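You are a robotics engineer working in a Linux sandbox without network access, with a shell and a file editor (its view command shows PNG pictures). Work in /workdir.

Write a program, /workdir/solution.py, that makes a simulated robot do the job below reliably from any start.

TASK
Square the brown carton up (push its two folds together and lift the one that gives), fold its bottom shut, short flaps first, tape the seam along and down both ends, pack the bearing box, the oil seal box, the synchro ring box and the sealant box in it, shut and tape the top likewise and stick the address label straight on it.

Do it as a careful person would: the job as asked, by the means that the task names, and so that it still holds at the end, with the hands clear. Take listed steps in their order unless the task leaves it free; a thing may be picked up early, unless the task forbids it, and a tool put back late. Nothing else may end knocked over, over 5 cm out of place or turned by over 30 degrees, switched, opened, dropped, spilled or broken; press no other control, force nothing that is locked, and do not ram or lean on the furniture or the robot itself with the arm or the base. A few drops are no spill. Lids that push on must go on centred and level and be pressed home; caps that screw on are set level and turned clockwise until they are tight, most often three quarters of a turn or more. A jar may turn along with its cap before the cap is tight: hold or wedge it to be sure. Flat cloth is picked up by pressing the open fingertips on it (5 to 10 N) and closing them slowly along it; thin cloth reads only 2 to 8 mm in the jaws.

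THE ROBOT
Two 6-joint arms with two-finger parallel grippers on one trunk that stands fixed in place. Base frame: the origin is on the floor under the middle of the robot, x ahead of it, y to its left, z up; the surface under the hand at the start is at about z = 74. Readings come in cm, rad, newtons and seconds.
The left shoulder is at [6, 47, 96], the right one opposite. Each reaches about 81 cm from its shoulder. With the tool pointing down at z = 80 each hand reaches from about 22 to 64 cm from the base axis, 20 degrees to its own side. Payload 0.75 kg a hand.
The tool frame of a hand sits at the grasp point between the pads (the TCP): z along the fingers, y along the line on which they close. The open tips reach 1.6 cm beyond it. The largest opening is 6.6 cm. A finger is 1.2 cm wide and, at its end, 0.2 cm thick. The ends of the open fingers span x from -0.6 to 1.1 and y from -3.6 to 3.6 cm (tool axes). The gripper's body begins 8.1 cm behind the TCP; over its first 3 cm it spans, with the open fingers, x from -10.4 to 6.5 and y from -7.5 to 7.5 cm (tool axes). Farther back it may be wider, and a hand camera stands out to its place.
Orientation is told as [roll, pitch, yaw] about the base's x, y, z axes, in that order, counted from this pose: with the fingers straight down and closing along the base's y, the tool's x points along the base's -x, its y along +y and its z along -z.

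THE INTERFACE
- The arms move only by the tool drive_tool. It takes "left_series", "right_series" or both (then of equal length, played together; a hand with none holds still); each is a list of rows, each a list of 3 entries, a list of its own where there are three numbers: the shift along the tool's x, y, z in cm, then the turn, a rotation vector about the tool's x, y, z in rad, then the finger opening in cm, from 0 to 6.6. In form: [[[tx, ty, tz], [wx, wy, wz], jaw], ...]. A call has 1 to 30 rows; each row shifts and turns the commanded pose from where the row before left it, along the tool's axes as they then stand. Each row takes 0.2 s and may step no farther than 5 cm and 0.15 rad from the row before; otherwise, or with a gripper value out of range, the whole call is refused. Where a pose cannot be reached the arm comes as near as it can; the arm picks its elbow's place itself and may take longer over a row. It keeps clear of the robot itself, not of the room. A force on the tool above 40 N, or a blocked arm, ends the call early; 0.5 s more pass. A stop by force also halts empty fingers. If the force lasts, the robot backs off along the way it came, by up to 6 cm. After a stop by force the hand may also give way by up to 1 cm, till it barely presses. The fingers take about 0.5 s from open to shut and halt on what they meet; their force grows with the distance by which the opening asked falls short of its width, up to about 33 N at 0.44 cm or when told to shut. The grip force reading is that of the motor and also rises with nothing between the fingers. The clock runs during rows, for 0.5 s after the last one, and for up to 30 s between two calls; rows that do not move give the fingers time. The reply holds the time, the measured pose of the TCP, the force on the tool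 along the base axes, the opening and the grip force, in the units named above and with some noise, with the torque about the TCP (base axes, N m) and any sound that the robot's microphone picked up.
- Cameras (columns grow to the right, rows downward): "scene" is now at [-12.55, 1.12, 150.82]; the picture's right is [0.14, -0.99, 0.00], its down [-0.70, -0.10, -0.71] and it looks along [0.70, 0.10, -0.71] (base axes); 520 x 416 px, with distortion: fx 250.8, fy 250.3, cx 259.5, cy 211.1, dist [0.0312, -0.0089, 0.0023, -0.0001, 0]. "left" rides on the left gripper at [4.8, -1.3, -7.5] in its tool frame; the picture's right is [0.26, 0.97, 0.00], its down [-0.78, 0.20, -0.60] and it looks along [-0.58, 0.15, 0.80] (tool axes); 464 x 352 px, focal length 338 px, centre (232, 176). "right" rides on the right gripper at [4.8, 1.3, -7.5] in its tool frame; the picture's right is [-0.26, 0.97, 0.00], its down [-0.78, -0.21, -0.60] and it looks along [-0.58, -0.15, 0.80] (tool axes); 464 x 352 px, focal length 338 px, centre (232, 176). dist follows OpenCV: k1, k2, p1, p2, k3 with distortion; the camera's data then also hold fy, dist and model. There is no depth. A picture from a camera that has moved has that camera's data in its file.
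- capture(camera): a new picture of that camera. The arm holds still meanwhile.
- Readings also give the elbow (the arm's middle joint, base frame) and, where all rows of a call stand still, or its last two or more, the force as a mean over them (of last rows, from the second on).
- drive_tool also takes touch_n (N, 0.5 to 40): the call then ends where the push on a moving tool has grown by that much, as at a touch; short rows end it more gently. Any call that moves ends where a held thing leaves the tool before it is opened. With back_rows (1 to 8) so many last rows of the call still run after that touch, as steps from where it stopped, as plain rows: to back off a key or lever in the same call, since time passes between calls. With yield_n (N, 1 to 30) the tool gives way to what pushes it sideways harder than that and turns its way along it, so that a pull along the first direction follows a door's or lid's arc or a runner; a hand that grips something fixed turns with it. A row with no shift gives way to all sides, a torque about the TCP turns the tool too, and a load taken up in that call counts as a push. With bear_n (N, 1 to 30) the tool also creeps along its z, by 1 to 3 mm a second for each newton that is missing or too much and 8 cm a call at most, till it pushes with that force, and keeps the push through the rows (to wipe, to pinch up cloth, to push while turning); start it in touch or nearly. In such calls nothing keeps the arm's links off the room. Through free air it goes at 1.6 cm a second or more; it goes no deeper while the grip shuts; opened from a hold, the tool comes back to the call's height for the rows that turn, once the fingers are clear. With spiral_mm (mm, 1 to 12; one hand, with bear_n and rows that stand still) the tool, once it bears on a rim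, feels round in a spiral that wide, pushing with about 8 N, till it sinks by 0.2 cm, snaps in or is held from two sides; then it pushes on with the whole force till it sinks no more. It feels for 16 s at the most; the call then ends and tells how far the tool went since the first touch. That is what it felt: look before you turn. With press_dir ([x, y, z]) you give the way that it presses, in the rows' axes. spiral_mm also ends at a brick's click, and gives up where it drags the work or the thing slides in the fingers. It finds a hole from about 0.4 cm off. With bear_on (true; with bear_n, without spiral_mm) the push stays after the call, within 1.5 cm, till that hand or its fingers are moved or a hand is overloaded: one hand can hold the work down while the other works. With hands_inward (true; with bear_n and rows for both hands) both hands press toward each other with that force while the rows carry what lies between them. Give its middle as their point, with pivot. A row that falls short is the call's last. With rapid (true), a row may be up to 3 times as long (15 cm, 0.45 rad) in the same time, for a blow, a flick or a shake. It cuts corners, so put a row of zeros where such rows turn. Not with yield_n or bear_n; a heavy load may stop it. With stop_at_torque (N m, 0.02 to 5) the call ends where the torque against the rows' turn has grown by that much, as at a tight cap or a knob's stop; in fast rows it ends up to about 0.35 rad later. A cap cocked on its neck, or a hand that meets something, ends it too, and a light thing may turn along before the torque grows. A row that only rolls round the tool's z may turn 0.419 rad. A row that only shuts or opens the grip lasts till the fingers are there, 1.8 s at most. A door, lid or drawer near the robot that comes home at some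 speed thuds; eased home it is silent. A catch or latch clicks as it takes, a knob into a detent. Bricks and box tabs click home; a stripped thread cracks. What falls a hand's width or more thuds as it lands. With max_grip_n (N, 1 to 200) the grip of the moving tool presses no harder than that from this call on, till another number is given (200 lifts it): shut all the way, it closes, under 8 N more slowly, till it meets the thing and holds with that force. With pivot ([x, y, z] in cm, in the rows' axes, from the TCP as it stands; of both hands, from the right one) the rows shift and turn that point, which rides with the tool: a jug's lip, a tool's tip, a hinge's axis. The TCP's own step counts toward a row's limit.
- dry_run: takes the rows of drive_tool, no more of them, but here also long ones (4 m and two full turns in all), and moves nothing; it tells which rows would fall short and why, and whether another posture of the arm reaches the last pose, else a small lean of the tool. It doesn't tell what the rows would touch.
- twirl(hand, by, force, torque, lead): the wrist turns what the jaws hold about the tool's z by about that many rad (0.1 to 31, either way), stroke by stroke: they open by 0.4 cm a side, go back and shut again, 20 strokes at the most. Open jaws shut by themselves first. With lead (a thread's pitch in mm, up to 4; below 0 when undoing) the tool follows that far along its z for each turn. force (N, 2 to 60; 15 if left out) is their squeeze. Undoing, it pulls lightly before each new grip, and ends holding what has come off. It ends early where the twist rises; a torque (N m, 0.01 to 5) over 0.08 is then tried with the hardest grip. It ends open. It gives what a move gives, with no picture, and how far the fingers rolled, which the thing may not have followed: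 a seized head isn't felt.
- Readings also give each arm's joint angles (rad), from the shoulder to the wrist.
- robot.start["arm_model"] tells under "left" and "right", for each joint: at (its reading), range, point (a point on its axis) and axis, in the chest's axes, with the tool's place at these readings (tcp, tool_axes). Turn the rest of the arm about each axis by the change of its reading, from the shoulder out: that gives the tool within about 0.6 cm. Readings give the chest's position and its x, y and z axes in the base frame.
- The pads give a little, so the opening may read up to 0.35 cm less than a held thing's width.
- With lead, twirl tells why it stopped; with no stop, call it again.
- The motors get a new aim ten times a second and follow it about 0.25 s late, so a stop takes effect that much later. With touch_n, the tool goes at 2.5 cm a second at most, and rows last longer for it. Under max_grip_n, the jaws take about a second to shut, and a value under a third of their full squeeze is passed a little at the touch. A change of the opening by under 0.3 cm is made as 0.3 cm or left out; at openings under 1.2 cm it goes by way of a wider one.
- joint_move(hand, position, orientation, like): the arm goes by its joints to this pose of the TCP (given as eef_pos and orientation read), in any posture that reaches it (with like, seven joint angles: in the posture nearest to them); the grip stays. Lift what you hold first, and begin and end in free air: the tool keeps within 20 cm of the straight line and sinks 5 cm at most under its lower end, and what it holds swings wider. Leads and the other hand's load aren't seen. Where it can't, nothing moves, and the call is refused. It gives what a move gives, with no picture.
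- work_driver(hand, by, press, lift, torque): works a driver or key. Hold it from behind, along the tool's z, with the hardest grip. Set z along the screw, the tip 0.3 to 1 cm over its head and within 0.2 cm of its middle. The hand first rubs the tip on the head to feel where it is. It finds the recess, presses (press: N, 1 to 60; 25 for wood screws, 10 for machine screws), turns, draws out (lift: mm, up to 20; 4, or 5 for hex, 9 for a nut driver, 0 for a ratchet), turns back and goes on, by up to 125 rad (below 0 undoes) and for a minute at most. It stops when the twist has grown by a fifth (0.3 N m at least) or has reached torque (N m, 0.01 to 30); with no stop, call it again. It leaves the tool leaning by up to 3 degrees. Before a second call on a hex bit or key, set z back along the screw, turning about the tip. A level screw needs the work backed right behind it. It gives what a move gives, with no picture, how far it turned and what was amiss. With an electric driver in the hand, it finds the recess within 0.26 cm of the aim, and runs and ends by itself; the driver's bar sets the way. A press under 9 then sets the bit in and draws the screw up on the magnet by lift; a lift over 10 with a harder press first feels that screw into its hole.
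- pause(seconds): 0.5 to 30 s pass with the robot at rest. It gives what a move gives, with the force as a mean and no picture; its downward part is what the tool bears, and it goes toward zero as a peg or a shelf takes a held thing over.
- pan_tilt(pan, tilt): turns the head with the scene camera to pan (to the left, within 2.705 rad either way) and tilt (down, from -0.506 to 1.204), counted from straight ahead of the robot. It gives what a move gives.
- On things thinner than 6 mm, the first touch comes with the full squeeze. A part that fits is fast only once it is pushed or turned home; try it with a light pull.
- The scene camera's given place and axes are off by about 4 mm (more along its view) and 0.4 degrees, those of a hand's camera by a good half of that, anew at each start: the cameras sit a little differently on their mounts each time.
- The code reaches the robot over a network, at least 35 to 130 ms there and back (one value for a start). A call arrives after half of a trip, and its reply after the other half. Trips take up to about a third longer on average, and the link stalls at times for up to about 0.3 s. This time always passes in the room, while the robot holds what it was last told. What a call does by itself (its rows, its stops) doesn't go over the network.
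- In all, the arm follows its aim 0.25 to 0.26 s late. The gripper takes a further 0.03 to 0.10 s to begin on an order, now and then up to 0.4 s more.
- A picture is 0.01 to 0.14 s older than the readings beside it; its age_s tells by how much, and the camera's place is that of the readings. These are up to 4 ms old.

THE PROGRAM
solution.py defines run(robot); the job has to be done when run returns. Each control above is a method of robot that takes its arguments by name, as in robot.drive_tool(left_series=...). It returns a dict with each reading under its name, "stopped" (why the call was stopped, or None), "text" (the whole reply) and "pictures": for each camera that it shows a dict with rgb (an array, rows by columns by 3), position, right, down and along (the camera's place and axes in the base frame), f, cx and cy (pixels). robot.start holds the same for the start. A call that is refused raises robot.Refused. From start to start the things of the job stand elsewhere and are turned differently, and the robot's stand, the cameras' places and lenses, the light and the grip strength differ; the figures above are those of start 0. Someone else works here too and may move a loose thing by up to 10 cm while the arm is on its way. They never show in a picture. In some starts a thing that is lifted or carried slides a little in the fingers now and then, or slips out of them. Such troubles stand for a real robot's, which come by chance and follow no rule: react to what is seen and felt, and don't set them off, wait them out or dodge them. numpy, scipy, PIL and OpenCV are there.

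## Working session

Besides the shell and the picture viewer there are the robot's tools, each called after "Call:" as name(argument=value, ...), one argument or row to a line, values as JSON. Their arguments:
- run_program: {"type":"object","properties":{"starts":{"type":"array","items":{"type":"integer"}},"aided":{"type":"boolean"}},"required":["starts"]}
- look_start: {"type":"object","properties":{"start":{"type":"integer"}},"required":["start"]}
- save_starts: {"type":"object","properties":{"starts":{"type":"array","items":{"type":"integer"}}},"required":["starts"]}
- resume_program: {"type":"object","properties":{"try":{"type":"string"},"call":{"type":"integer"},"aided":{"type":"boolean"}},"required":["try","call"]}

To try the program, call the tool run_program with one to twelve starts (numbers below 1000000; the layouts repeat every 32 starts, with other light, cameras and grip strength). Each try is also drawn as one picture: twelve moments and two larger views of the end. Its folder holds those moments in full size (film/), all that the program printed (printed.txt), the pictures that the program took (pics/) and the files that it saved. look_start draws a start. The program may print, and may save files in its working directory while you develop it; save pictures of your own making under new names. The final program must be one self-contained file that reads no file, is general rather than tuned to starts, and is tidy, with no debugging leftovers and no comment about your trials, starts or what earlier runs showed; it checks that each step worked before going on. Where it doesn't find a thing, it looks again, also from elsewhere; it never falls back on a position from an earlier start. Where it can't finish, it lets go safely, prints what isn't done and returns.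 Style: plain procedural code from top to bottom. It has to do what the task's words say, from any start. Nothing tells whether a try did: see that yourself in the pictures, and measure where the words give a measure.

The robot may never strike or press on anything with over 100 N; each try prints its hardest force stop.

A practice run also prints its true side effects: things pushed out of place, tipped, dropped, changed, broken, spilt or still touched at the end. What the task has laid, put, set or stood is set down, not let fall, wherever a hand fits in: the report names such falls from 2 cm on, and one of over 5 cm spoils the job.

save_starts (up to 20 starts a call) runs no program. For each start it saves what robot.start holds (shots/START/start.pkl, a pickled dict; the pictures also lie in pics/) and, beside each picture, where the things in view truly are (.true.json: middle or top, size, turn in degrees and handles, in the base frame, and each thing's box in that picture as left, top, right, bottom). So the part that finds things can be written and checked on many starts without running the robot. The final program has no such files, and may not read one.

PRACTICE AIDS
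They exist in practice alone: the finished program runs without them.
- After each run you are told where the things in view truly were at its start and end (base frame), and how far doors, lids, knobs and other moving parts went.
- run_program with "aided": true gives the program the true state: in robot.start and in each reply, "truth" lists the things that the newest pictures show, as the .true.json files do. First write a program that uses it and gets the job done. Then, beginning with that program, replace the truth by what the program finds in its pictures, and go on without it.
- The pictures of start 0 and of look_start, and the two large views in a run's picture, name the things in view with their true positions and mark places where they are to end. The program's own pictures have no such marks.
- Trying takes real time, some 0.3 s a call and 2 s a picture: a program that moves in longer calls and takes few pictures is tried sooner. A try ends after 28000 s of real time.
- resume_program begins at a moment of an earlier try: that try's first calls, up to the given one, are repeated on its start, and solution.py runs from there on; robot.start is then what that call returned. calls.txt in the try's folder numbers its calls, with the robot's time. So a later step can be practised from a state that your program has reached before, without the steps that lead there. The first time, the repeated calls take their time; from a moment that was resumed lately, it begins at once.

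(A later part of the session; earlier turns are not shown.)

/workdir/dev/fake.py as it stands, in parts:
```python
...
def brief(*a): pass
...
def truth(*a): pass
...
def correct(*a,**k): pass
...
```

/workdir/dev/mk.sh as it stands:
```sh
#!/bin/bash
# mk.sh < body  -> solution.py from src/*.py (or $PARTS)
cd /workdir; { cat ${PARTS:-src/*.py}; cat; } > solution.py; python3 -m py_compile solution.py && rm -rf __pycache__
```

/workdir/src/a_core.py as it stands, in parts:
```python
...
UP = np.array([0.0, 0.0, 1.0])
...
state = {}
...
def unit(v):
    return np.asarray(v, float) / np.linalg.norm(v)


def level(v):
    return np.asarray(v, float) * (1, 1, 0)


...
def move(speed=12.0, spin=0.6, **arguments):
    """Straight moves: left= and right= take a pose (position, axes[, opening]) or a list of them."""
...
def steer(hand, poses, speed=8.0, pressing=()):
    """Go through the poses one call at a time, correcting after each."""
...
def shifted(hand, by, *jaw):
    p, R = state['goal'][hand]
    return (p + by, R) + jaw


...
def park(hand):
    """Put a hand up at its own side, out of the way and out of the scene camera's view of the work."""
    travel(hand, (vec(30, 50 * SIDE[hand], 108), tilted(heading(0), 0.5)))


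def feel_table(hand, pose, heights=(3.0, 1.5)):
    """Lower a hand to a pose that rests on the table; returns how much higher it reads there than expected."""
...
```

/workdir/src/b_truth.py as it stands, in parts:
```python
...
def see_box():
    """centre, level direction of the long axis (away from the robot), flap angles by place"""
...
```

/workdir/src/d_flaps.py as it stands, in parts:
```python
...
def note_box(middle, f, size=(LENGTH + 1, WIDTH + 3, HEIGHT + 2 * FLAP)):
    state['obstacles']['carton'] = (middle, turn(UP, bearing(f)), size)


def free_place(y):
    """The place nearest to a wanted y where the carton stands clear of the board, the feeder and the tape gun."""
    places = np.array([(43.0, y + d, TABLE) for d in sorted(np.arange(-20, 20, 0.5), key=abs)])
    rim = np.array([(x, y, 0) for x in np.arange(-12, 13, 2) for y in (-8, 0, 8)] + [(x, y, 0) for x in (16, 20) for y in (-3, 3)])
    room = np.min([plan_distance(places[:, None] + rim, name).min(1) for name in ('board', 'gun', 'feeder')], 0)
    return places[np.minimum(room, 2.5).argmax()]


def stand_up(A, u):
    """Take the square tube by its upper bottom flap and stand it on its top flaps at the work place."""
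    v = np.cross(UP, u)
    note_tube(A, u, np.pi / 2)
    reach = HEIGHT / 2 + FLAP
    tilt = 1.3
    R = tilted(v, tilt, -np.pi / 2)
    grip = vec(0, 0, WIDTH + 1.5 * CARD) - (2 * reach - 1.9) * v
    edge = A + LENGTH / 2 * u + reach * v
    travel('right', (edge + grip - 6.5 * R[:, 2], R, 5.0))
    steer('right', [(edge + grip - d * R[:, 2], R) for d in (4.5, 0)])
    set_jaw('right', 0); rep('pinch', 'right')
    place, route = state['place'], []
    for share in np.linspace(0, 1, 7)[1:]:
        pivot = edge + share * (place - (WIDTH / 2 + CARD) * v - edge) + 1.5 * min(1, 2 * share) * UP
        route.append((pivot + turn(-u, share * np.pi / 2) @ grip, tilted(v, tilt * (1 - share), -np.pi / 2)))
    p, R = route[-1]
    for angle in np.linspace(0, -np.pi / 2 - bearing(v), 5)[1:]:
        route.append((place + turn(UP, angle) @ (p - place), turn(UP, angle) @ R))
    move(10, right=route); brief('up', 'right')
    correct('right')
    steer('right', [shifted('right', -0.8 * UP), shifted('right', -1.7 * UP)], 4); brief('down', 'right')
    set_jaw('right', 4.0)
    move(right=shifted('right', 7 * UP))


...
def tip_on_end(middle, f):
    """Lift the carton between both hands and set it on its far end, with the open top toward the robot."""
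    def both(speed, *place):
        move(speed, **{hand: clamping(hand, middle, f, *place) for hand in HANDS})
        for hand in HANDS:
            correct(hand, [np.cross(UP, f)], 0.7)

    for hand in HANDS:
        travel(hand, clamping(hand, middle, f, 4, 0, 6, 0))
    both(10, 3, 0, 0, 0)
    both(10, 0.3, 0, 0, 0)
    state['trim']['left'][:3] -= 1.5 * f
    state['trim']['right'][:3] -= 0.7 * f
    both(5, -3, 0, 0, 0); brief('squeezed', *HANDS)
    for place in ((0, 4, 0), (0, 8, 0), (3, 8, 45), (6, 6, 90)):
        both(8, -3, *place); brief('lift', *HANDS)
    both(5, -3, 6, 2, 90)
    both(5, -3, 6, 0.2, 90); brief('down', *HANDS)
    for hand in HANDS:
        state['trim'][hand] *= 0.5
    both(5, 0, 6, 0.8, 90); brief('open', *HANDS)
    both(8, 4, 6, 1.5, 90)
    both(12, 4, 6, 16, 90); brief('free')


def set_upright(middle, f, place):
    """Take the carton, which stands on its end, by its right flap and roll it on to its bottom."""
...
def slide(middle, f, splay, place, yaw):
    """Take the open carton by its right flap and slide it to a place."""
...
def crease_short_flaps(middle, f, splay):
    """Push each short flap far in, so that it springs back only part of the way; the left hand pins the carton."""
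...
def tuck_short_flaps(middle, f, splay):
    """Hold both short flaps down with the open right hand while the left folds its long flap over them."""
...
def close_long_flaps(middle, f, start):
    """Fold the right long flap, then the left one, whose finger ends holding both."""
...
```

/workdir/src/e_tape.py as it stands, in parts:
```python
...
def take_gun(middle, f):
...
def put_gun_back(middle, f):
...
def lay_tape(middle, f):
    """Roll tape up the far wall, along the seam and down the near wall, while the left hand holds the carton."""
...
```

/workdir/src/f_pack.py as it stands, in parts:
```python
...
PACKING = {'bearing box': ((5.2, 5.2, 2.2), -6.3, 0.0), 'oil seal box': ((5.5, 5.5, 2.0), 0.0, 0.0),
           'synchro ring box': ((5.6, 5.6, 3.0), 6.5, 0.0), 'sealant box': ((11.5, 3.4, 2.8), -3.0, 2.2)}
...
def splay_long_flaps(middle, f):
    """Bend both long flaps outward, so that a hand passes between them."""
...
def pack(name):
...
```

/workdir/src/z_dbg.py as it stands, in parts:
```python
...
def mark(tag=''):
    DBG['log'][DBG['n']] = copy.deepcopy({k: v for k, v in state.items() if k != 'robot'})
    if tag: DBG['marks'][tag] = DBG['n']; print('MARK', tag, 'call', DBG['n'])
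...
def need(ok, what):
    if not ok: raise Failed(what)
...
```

View /workdir/pics/a.png

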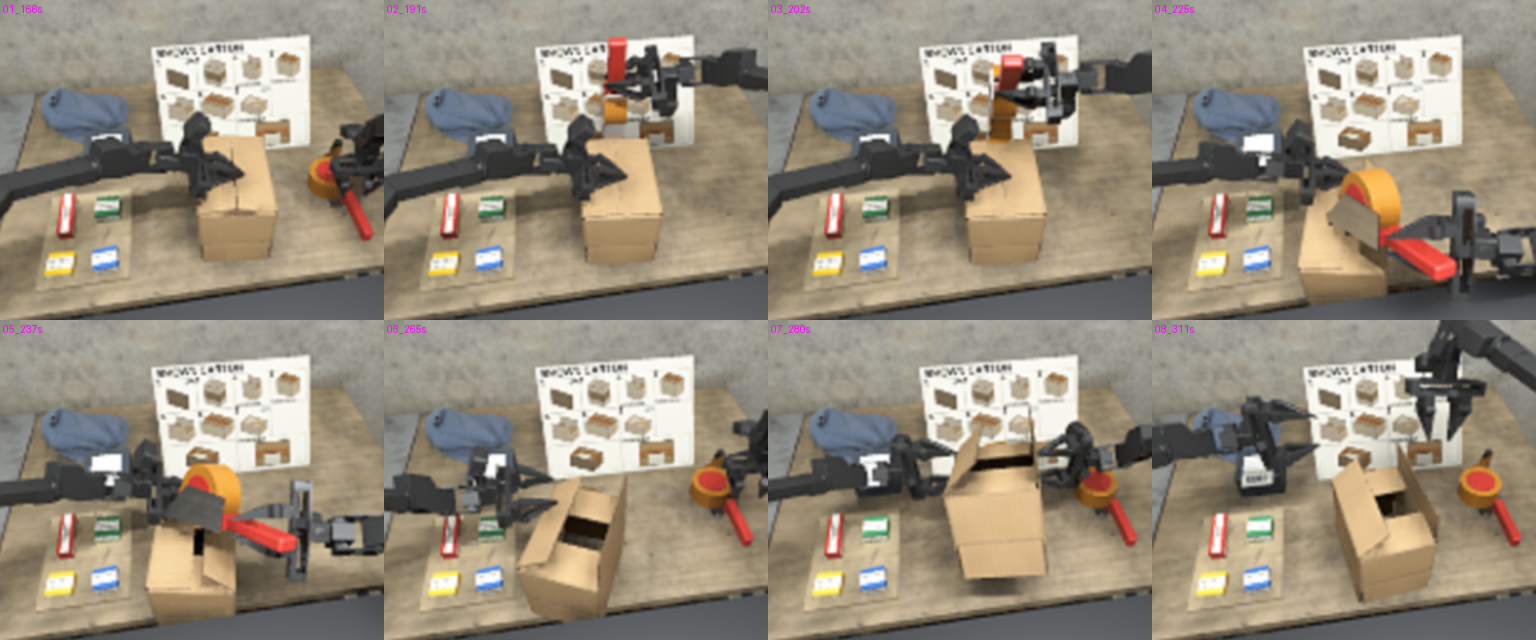

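```bash
cd /workdir
python3 - <<'EOF'
s=open('/workdir/src/d_flaps.py').read()
old='''    correct('right')
    steer('right', [shifted('right', -0.8 * UP), shifted('right', -1.7 * UP)], 4); brief('down', 'right')
'''
assert s.count(old)==2
s=s.replace(old,'''    lower_carton(); brief('down', 'right')
''')
s=s.replace('''def stand_up(''','''def lower_carton():
    """Let the carton, which hangs in the right hand about 1.5 cm over the table, down till it stands."""
    correct('right')
    p, R = state['goal']['right']
    feel_table('right', (p - 1.5 * UP, R), (0.8,))


def stand_up(''')
s=s.replace("both(5, -3, 6, 0.2, 90)","both(5, -3, 6, -0.3, 90)\n    both(5, -3, 6, -1.0, 90)").replace("both(5, 0, 6, 0.8, 90)","both(5, 0, 6, 0, 90)")
open('/workdir/src/d_flaps.py','w').write(s)
EOF
cat > /tmp/m1.py <<'EOF'
FROM=(75,107)
def seal(z):
    c,f,fl=see_box(); note_box(level(c)+(74+(c[2]-68.5)/2)*UP,f,(23,17,c[2]-68.5)); need(fl['left']>1.38,'close')
    take_gun(c,f); mark('hover')
    lay_tape(c,f); mark('taped')
    move(left=shifted('left',10*UP))
    put_gun_back(c,f); mark('back')
    c,f,fl=see_box(); need(fl['left']>1.5,'tape')
    return c,f
def main(robot):
    c,f=seal(0)
    tip_on_end(c,f); mark('on end')
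    T,c,R=brief(); need(abs(R[2,1])<.2,'tip')
    f=-unit(level(R[:,1]))
    set_upright(c,f,free_place(-21)); brief('upright'); mark('upright')
    c,f,fl=see_box(); need(c[2]<80,'upright'); note_box(c+3.5*UP,f,(23,17,18.5))
    splay_long_flaps(c,f); mark('splayed'); park('left'); park('right')
    c,f,fl=see_box(); note_box(c+3.5*UP,f,(23,21,18.5))
    for name in PACKING: pack(name); mark(name)
    c,f,fl=see_box()
    slide(c,f,np.degrees(fl['right']),free_place(-11),0.05)
    c,f,fl=see_box(); note_box(c+3.5*UP,f,(23,21,18.5)); brief('seated')
    sp=np.degrees(fl['left']); need(np.isfinite(sp),'left flap')
    crease_short_flaps(c,f,sp); c,f,fl=see_box(); brief('creased')
    tuck_short_flaps(c,f,sp); c,f,fl=see_box(); brief('tucked'); need(fl['left']>.5,'tuck')
    close_long_flaps(c,f,np.degrees(fl['right'])); brief('held','left')
    seal(1); park('left'); park('right'); truth()
EOF
dev/mk.sh < /tmp/m1.py
```

```text
(no output)
```

Call:
resume_program(
  try="075_start15",
  call=107,
  aided=true,
)

```text
start 15: the program ran to its end; ended at 771 s after 476 calls; force stops 1, the hardest at 40 N; side effects: sp carton back is still touched; sp carton left is still touched; sp gun is still touched; picture: runs/079_start15/film.png
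truly, at the start (base frame, cm): brown carton middle [42.5, -2.5, 74.2], turned -90.0 degrees; bearing box middle [33.5, 17.7, 76.0], turned -86.0 degrees; brown carton inside top [38.0, -2.5, 81.8], turned -90.0 degrees; oil seal box middle [33.8, 27.3, 75.9], turned -95.0 degrees; synchro ring box middle [47.5, 17.7, 76.4], turned -93.0 degrees; sealant box middle [47.0, 27.3, 76.3], turned 2.0 degrees; address label middle [63.4, 18.0, 81.5], turned -90.0 degrees; order board middle [42.0, 22.5, 74.4], turned -90.0 degrees; brown carton left bottom flap middle [34.0, 1.0, 74.8], turned to 0.0 degrees (shut 90.0, open 0.0); brown carton front bottom flap middle [33.6, -2.5, 74.2], turned to 0.0 degrees (shut 90.0, open 0.0); brown carton back bottom flap middle [33.6, -17.5, 75.1], turned to 0.0 degrees (shut 90.0, open 0.0); brown carton left wall middle [42.5, 1.0, 74.8], turned to 2.0 degrees (shut 90.0, open 0.0); brown carton back wall middle [42.5, -17.5, 75.1], turned to 178.0 degrees (shut 90.0, open 0.0); brown carton left top flap middle [51.0, 1.0, 74.8], turned to 0.0 degrees (shut 90.0, open 0.0); label feeder middle [66.0, 18.0, 77.7], turned -90.0 degrees; brown carton front top flap middle [51.4, -2.5, 74.2], turned to 0.0 degrees (shut 90.0, open 0.0)
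truly, at the end (base frame, cm): brown carton middle [35.2, -16.2, 79.2], turned -39.0 degrees; synchro ring box middle [35.1, -26.6, 77.5], turned 134.0 degrees; sealant box middle [28.5, -20.9, 78.2], turned 144.0 degrees; address label middle [63.4, 18.0, 81.5], turned -90.0 degrees; red tape gun middle [40.7, -36.6, 94.8], turned 93.0 degrees; brown carton front top flap middle [33.6, -18.1, 87.2], turned to 41.6 degrees (shut 90.0, open 0.0); brown carton left top flap middle [25.0, -17.6, 84.0], turned to 88.5 degrees (shut 90.0, open 0.0); brown carton right top flap middle [36.3, -27.1, 84.0], turned to 88.7 degrees (shut 90.0, open 0.0); brown carton back top flap middle [27.9, -26.2, 86.7], turned to 51.9 degrees (shut 90.0, open 0.0); brown carton front bottom flap middle [32.8, -19.1, 74.2], turned to 89.9 degrees (shut 90.0, open 0.0); brown carton left wall middle [21.9, -15.3, 79.2], turned to 87.4 degrees (shut 90.0, open 0.0); brown carton right wall middle [39.3, -29.4, 79.2], turned to 87.4 degrees (shut 90.0, open 0.0); brown carton left bottom flap middle [25.0, -17.6, 74.5], turned to 89.7 degrees (shut 90.0, open 0.0); brown carton right bottom flap middle [36.3, -27.1, 74.5], turned to 89.7 degrees (shut 90.0, open 0.0); order board middle [42.0, 22.6, 74.4], turned -90.0 degrees; brown carton back wall middle [26.1, -28.5, 79.3], turned to 92.6 degrees (shut 90.0, open 0.0)
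truly, parts that move: brown carton left bottom flap turns from 90 (shut) to 0 (open) degrees: 0 at the start, 0 to 89.7 on the way, 89.7 at the end; brown carton front bottom flap turns from 90 (shut) to 0 (open) degrees: 0 at the start, 0 to 90.3 on the way, 89.9 at the end; brown carton back bottom flap turns from 90 (shut) to 0 (open) degrees: 0 at the start, 0 to 90.3 on the way, 90 at the end; brown carton left wall turns from 90 (shut) to 0 (open) degrees: 2 at the start, 2 to 89.8 on the way, 87.4 at the end; brown carton back wall turns from 90 (shut) to 0 (open) degrees: 178 at the start, 90.2 to 178 on the way, 92.6 at the end; brown carton left top flap turns from 90 (shut) to 0 (open) degrees: 0 at the start, 0 to 111.4 on the way, 88.5 at the end; brown carton front top flap turns from 90 (shut) to 0 (open) degrees: 0 at the start, -33.1 to 90.3 on the way, 41.6 at the end; brown carton right bottom flap turns from 90 (shut) to 0 (open) degrees: 89.2 at the start, 89.2 to 90 on the way, 89.7 at the end
 84, 90]
#549 left on nom [0.8 0.3 0.5] true [3.1 2.1 0.7] trim [-1.   0.6  0.7] gap 2.27 tau 11 box [-8.3 -0.1] [54, 52, 90]
#549  l tip [40.1 -5.6 85.3] miss [0.1 0.  0.6] [-0. -0.  0.] trim [-0.1 -0.  -0.5] F [-2.  2.  4.] gap 0.0 q [-0.8  0.8  1.6 -1.8  0.8  2.3]
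#555 top nom [-9.7 -0.5  0.1] true [-3.  -0.6  2.1] trim [-2.6  1.   0.3] gap 2.77 tau 23 box [-14.3  -3.2] [56, 52, 90]
#558 past nom [-14.3  -0.3   2. ] true [-5.5 -0.5  8.7] trim [-4.   0.8 -0.6] gap 3.67 tau 19 box [-13.8  -3. ] [53, 90, 52]
#559 STOP drive_tool stopped in row 5 (right hand): the arm was blocked; the commanded pose is now the measured one
#559 OUT OF REACH ['right hand out of reach, approached as far as the arm can: row 5 (row 5: joint 4 at its end (1 is at the shoulder); short by 1.0 cm and 0.035 rad)']
#560 OUT OF REACH ['right hand out of reach, approached as far as the arm can: row 1 (row 1: joint 4 at its end (1 is at the shoulder); short by 0.8 cm and 0.0 rad)']
#561 OUT OF REACH ['right hand out of reach, approached as far as the arm can: row 2 (row 2: joint 4 at its end (1 is at the shoulder); short by 1.1 cm and 0.0 rad)']
#561 lean nom [-11.2  -0.5   1.8] true [-4.4 -0.9  7.2] trim [0. 0. 0.] gap 2.88 tau 19 box [-13.8  -3.2] [53, 52, 90]
#562 OUT OF REACH ['right hand out of reach, approached as far as the arm can: row 2 (row 2: joint 4 at its end (1 is at the shoulder); short by 1.0 cm and 0.0 rad)']
#563 OUT OF REACH ['right hand out of reach, approached as far as the arm can: row 4 (row 4: joint 4 at its end (1 is at the shoulder); short by 1.1 cm and 0.0 rad)']
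#564 wall nom [-10.5  -0.8  -1.9] true [-3.4 -1.1  4.7] trim [-1.   0.2 -0.2] gap 3.06 tau 18 box [-14.1  -3.1] [62, 52, 90]
#568 down nom [-11.5   0.5  -5.6] true [-4.4  0.5  0.6] trim [ 5.  -1.5  0. ] gap 2.88 tau 15 box [-14.1  -3.2] [90, 52, 90]
#570 STOP drive_tool stopped in row 3 (right hand): the arm was blocked (hand on something outside); the commanded pose is now the 
#572 STOP drive_tool stopped in row 3 (right hand): the arm was blocked; the commanded pose is now the measured one
#572 cut nom [-8.6  0.1 -3.9] true [-1.4  0.2 -0.9] trim [0. 0. 0.] gap 2.66 tau 14 box [-14.1  -3.4] [69, 52, 90]
#576 away nom [-17.6  -9.2  -2.6] true [-9.8 -8.7  0.7] trim [ 0.5 -0.5 -1. ] gap 2.84 tau 24 box [-13.1  -7.6] [90, 35, 90]
MARK taped call 577
#580 STOP drive_tool stopped in row 4 (right hand): the held thing left the tool; the commanded pose is now the measured one
MARK back call 582
FAILED tape
```

```bash
cd /workdir && python3 - <<'EOF'
import re
L=open('runs/079_start15/printed.txt').read().split('\n')
on=False
for l in L:
    if 'MARK splayed' in l: on=True
    if on:
        l=re.sub(r" A \[[^\]]*\]| v \[[^\]]*\]| up -?0| \w+B=\d+|, 'size'.*'yaw'|'foot.*|right hand out of reach, approached as far as the arm can: |\(1 is at the shoulder\)","",l)
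        print(l[:170])
        if '#549' in l: break
EOF
tail -1 runs/079_start15/calls.txt
```

```text
MARK splayed call 240
bearing box [33.5 17.7 77.1] right ease -0.35
relay [32.   0.  76.2] (np.float64(0.08999999999999915), np.float64(7.923794804054256), np.float64(5.497787143782138), 0)
#256 picked -0.0 l tip [33.2 18.  75.5] miss [-0.3  0.3 -0.4] [1. 1. 0.] trim [ 0.5 -0.6  1.3] F [ 1. -1. -1.] gap 5.22 q [-0.8  0.5  1.9  0.   0.8  0.7]
#266 down -0.4 l tip [31.7 -0.  74.6] miss [-0.3 -0.   0.2] [ 0.  1. -0.] trim [-0.  -0.4  0.5] F [-6. 11.  7.] gap 5.18 q [-1.1  0.9  1.2 -0.   1.1  2.9]
bearing box [31.2  0.7 76.2] right ease 0.25
#283 picked -0.1 r tip [30.3  1.1 74.1] miss [-0.  -0.4 -0.8] [-1.  0. -0.] trim [0.4 0.8 1.9] F [ 1.  2. -1.] gap 5.15 q [ 1.1  1.   1.1 -0.1  1.2 -1.2]
#294 down -0.2 r tip [ 37.3 -20.2  75.5] miss [ 0.  -0.   0.4] [ 0. -0. -0.] trim [ 0.2 -0.   0.3] F [-2. -2. 12.] gap 5.15 q [0.7 0.6 1.8 0.1 0.9 0.6]
#296 packed c [ 42.3 -20.4  79.2] yaw 1 th 90 backT=-24 frontT=-15
{'name': 'bearing box', 'centre': [36.7, -20.5, 75.8]: 1.0, 'tilt': 0, 
MARK bearing box call 296
oil seal box [33.8 27.4 76.9] right ease -0.35
relay [32.  0. 76.] (np.float64(0.07000000000000028), np.float64(6.19591884457987), np.float64(5.497787143782138), 0)
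#308 picked -0.0 l tip [33.5 27.6 75.3] miss [-0.2  0.2 -0.4] [0. 0. 0.] trim [ 0.5 -0.4  1. ] F [ 1. -1. -1.] gap 5.36 q [-0.6  0.4  2.1  0.   0.6  2.6]
#318 down -0.6 l tip [32.   0.1 74.2] miss [0.  0.1 0.4] [-0. -0.  0.] trim [ 0.1 -0.2  0.4] F [-5.  9. 12.] gap 5.36 q [-1.1  0.9  1.2 -0.   1.1  2.9]
oil seal box [32.2  0.2 76. ] right ease 0.25
#334 picked -0.2 r tip [31.9 -0.2 74. ] miss [-0.3 -0.3 -0.6] [-1.  1.  0.] trim [0.4 0.7 1.5] F [-0.  0. -0.] gap 5.33 q [ 1.1  0.9  1.1  0.   1.1 -1.3]
#346 down -0.2 r tip [ 42.1 -20.3  75.3] miss [-0.2  0.1  0.4] [0. 0. 0.] trim [0.4 0.3 0.4] F [-9. -6. 13.] gap 5.29 q [0.6 0.6 1.7 0.  0.8 0.6]
#348 packed c [ 42.7 -20.5  79.2] yaw 0 th 90 backT=-24 frontT=-15
{'name': 'oil seal box', 'centre': [42.5, -20.6, 75.3]: 91.0, 'tilt': 0, 
MARK oil seal box call 348
synchro ring box [47.5 17.8 77.9] right ease -0.35
relay [32.  0. 77.] (np.float64(0.1700000000000017), np.float64(6.230825429619756), np.float64(5.497787143782138), 0)
#360 picked -0.0 l tip [47.2 17.9 76.2] miss [-0.2  0.1 -0.5] [ 0.  1. -0.] trim [ 0.8 -0.6  2. ] F [ 7. -5. -1.] gap 5.65 q [-0.6  0.8  1.4  0.   1.   2.6]
#370 down -0.6 l tip [32.   0.1 75.2] miss [0.  0.1 0.5] [ 0.  0. -0.] trim [ 0.2 -0.2  0.6] F [-5.  8. 10.] gap 5.54 q [-1.1  0.9  1.2 -0.   1.1  2.9]
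synchro ring box [32.2  0.1 77. ] right ease 0.25
#385 picked -0.1 r tip [30.8  0.2 74.4] miss [-0.5 -0.6 -1.3] [-2.  1.  0.] trim [0.3 0.9 2.1] F [ 1.  0. -1.] gap 2.99 q [ 1.1  0.9  1.1 -0.1  1.2 -1.2]
#398 down -0.9 r tip [ 47.8 -20.3  75.6] miss [-0.3  0.2  0.6] [ 0. -0. -0.] trim [0.1 0.3 0.5] F [-7. -3. 11.] gap 2.99 q [ 0.6  0.7  1.5 -0.1  0.8 -2.5]
#400 packed c [ 42.8 -20.7  79.2] yaw -0 th 90 backT=-24 frontT=-15
{'name': 'synchro ring box', 'centre': [48.5, -20.9, 77.5]: -177.0, 'tilt': 90, 
MARK synchro ring box call 400
sealant box [47.  27.4 77.7] right ease -0.35
relay [32.   0.  76.8] (np.float64(0.15000000000000144), np.float64(6.318091892219472), np.float64(5.497787143782138), 0)
#411 picked 0.0 l tip [47.1 27.4 76.5] miss [ 0.1  0.  -0. ] [ 0. -0. -0.] trim [ 0.8 -0.3  1.6] F [ 5. -3. -1.] gap 3.38 q [-0.4  0.6  1.6  0.   0.9  2.7]
#421 down -0.3 l tip [32.1  0.1 75.3] miss [0.1 0.1 0.8] [-0. -0.  0.] trim [ 0.2 -0.1  0.4] F [-7. 12. 16.] gap 3.35 q [-1.1  0.9  1.2 -0.   1.1  2.9]
sealant box [32.   0.4 76.8] right ease 0.25
#437 picked -0.2 r tip [31.9  0.1 74.8] miss [-0.1 -0.3 -0.7] [-1.  1. -0.] trim [0.6 0.8 2.3] F [ 3.  5. -2.] gap 3.31 q [ 1.1  0.9  1.1  0.   1.1 -1.3]
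#447 down 0.6 r tip [ 39.9 -20.7  79.1] miss [0.1 0.  0.7] [ 0. -1. -0.] trim [0.  0.  0.1] F [-2. -0. 20.] gap 3.31 q [ 0.7  0.5  1.8 -0.   0.9  0.7]
#449 packed c [ 42.8 -20.7  79.2] yaw -0 th 90 backT=-24 frontT=-15
{'name': 'sealant box', 'centre': [40.3, -20.9, 80.0]: 179.0, 'tilt': 18, 
MARK sealant box call 449
#455 pinch r tip [ 42.7 -29.7  87.4] miss [-0.1  0.7  0.2] [ 1. -1.  0.] trim [0.1 0.1 0.1] F [3. 4. 8.] gap 0.29 q [0.4 0.3 1.8 0.  1.1 0.4]
#457 slid c [ 43.5 -11.8  79.2] yaw 2 th 90 frontT=-15 r [ 43.9 -19.1  87.4]
#460 seated c [ 43.5 -11.7  79.2] yaw 2 th 90 backT=-10 frontT=-14
#471 deep c [ 43.7 -11.6  79.2] yaw 2 th 90 backT=-10 frontT=-12 rightT=117 l [36.9 -4.4 91.2] r [ 51.  -11.4  82.3]
#479 deep c [ 43.7 -11.6  79.2] yaw 2 th 90 backT=-12 frontT=-12 leftT=111 rightT=61 l [49.8 -4.1 91.1] r [ 36.8 -11.8  81.9]
#481 creased c [ 43.6 -11.6  79.2] yaw 2 th 90 backT=-13 frontT=-12 leftT=58 rightT=61
#489 hold c [ 42.9 -12.1  79.2] yaw -1 th 90 backT=-13 frontT=-18 leftT=100 rightT=99 l [49.6 -4.2 90.9] r [ 46.6 -14.9  81.6]
#490 left c [ 43.  -12.   79.2] yaw -1 th 90 backT=-15 frontT=47 leftT=102 rightT=102 l [ 49.7 -12.3  88.9] r [ 46.5 -15.2  81.4]
#491 out c [ 42.8 -12.   79.2] yaw -2 th 90 backT=-15 frontT=50 leftT=87 rightT=87 l [ 49.5 -12.5  88.7] r [ 44.1 -14.1  94.9]
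#492 OUT OF REACH ['left hand out of reach, approached as far as the arm can: row 6 (row 6: joint 2 at its end ; short by 0.8 cm and 0.0 rad)']
#492 down c [ 42.8 -11.8  79.2] yaw -1 th 90 backT=-15 frontT=78 leftT=89 rightT=89 l [ 49.4 -13.9  85.4] r [ 44.1 -14.1  95. ]
#494 tucked c [ 42.8 -11.5  79.2] yaw 0 th 90 backT=-15 frontT=37 leftT=86 rightT=85
#504 right c [ 43.  -11.4  79.2] yaw -0 th 90 backT=90 frontT=40 leftT=90 rightT=92 l [ 38.6 -11.7  89.4] r [47. -9. 84.]
#505 hop c [ 43.  -11.4  79.2] yaw -0 th 90 backT=44 frontT=40 leftT=86 rightT=86 l [ 38.6 -11.7  89.4] r [ 46.9 -14.6  91.7]
#506 face c [ 43.  -11.4  79.2] yaw -0 th 90 backT=90 frontT=40 leftT=90 rightT=90 l [ 38.6 -11.7  89.4] r [ 46.9 -13.   84.5]
#507 both c [ 43.  -11.4  79.2] yaw -0 th 90 backT=90 frontT=87 leftT=90 rightT=90 l [ 38.7 -14.1  84.1] r [ 47.  -13.   84.5]
#509 held c [ 43.  -11.4  79.2] yaw -0 th 90 backT=90 frontT=87 leftT=90 rightT=90 l [ 38.7 -14.1  84.1]
grip [-18.35   2.74  -1.06] tau 7.0
MARK hover call 525
#527 STOP drive_tool stopped in row 2 (right hand): the force on the tool passed its limit at 40 N (the readings are from after the
#530 beside nom [14.6 -0.1 -5. ] true [14.8 -0.1 -5.1] trim [-0.5  0.3 -0.6] gap 2.16 tau 7 box [-0. -0.] [90, 87, 90]
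#533 wall nom [12.2 -0.6 -4.9] true [12.7 -0.6 -5. ] trim [-0.9  0.7  1.4] gap 2.16 tau 7 box [-0.  -0.1] [89, 86, 90]
#538 up nom [10.2  0.7  0. ] true [10.6  0.7 -0.1] trim [-0.4  0.4  1.9] gap 2.16 tau 11 box [-1.6 -0.1] [87, 85, 90]
#542 over nom [ 9.6 -0.6  1.2] true [10.1 -0.6  0.9] trim [-0.8  0.6  0.9] gap 2.16 tau 10 box [-1.6 -0.1] [86, 84, 90]
#547 top nom [1.1 0.  0.2] true [3.9 0.  0.7] trim [-1.   0.6  0.7] gap 2.3 tau 11 box [-7.8 -0.3] [86, 84, 90]
#549 left on nom [0.8 0.3 0.5] true [3.1 2.1 0.7] trim [-1.   0.6  0.7] gap 2.27 tau 11 box [-8.3 -0.1] [54, 52, 90]
583 771.4 s capture
```

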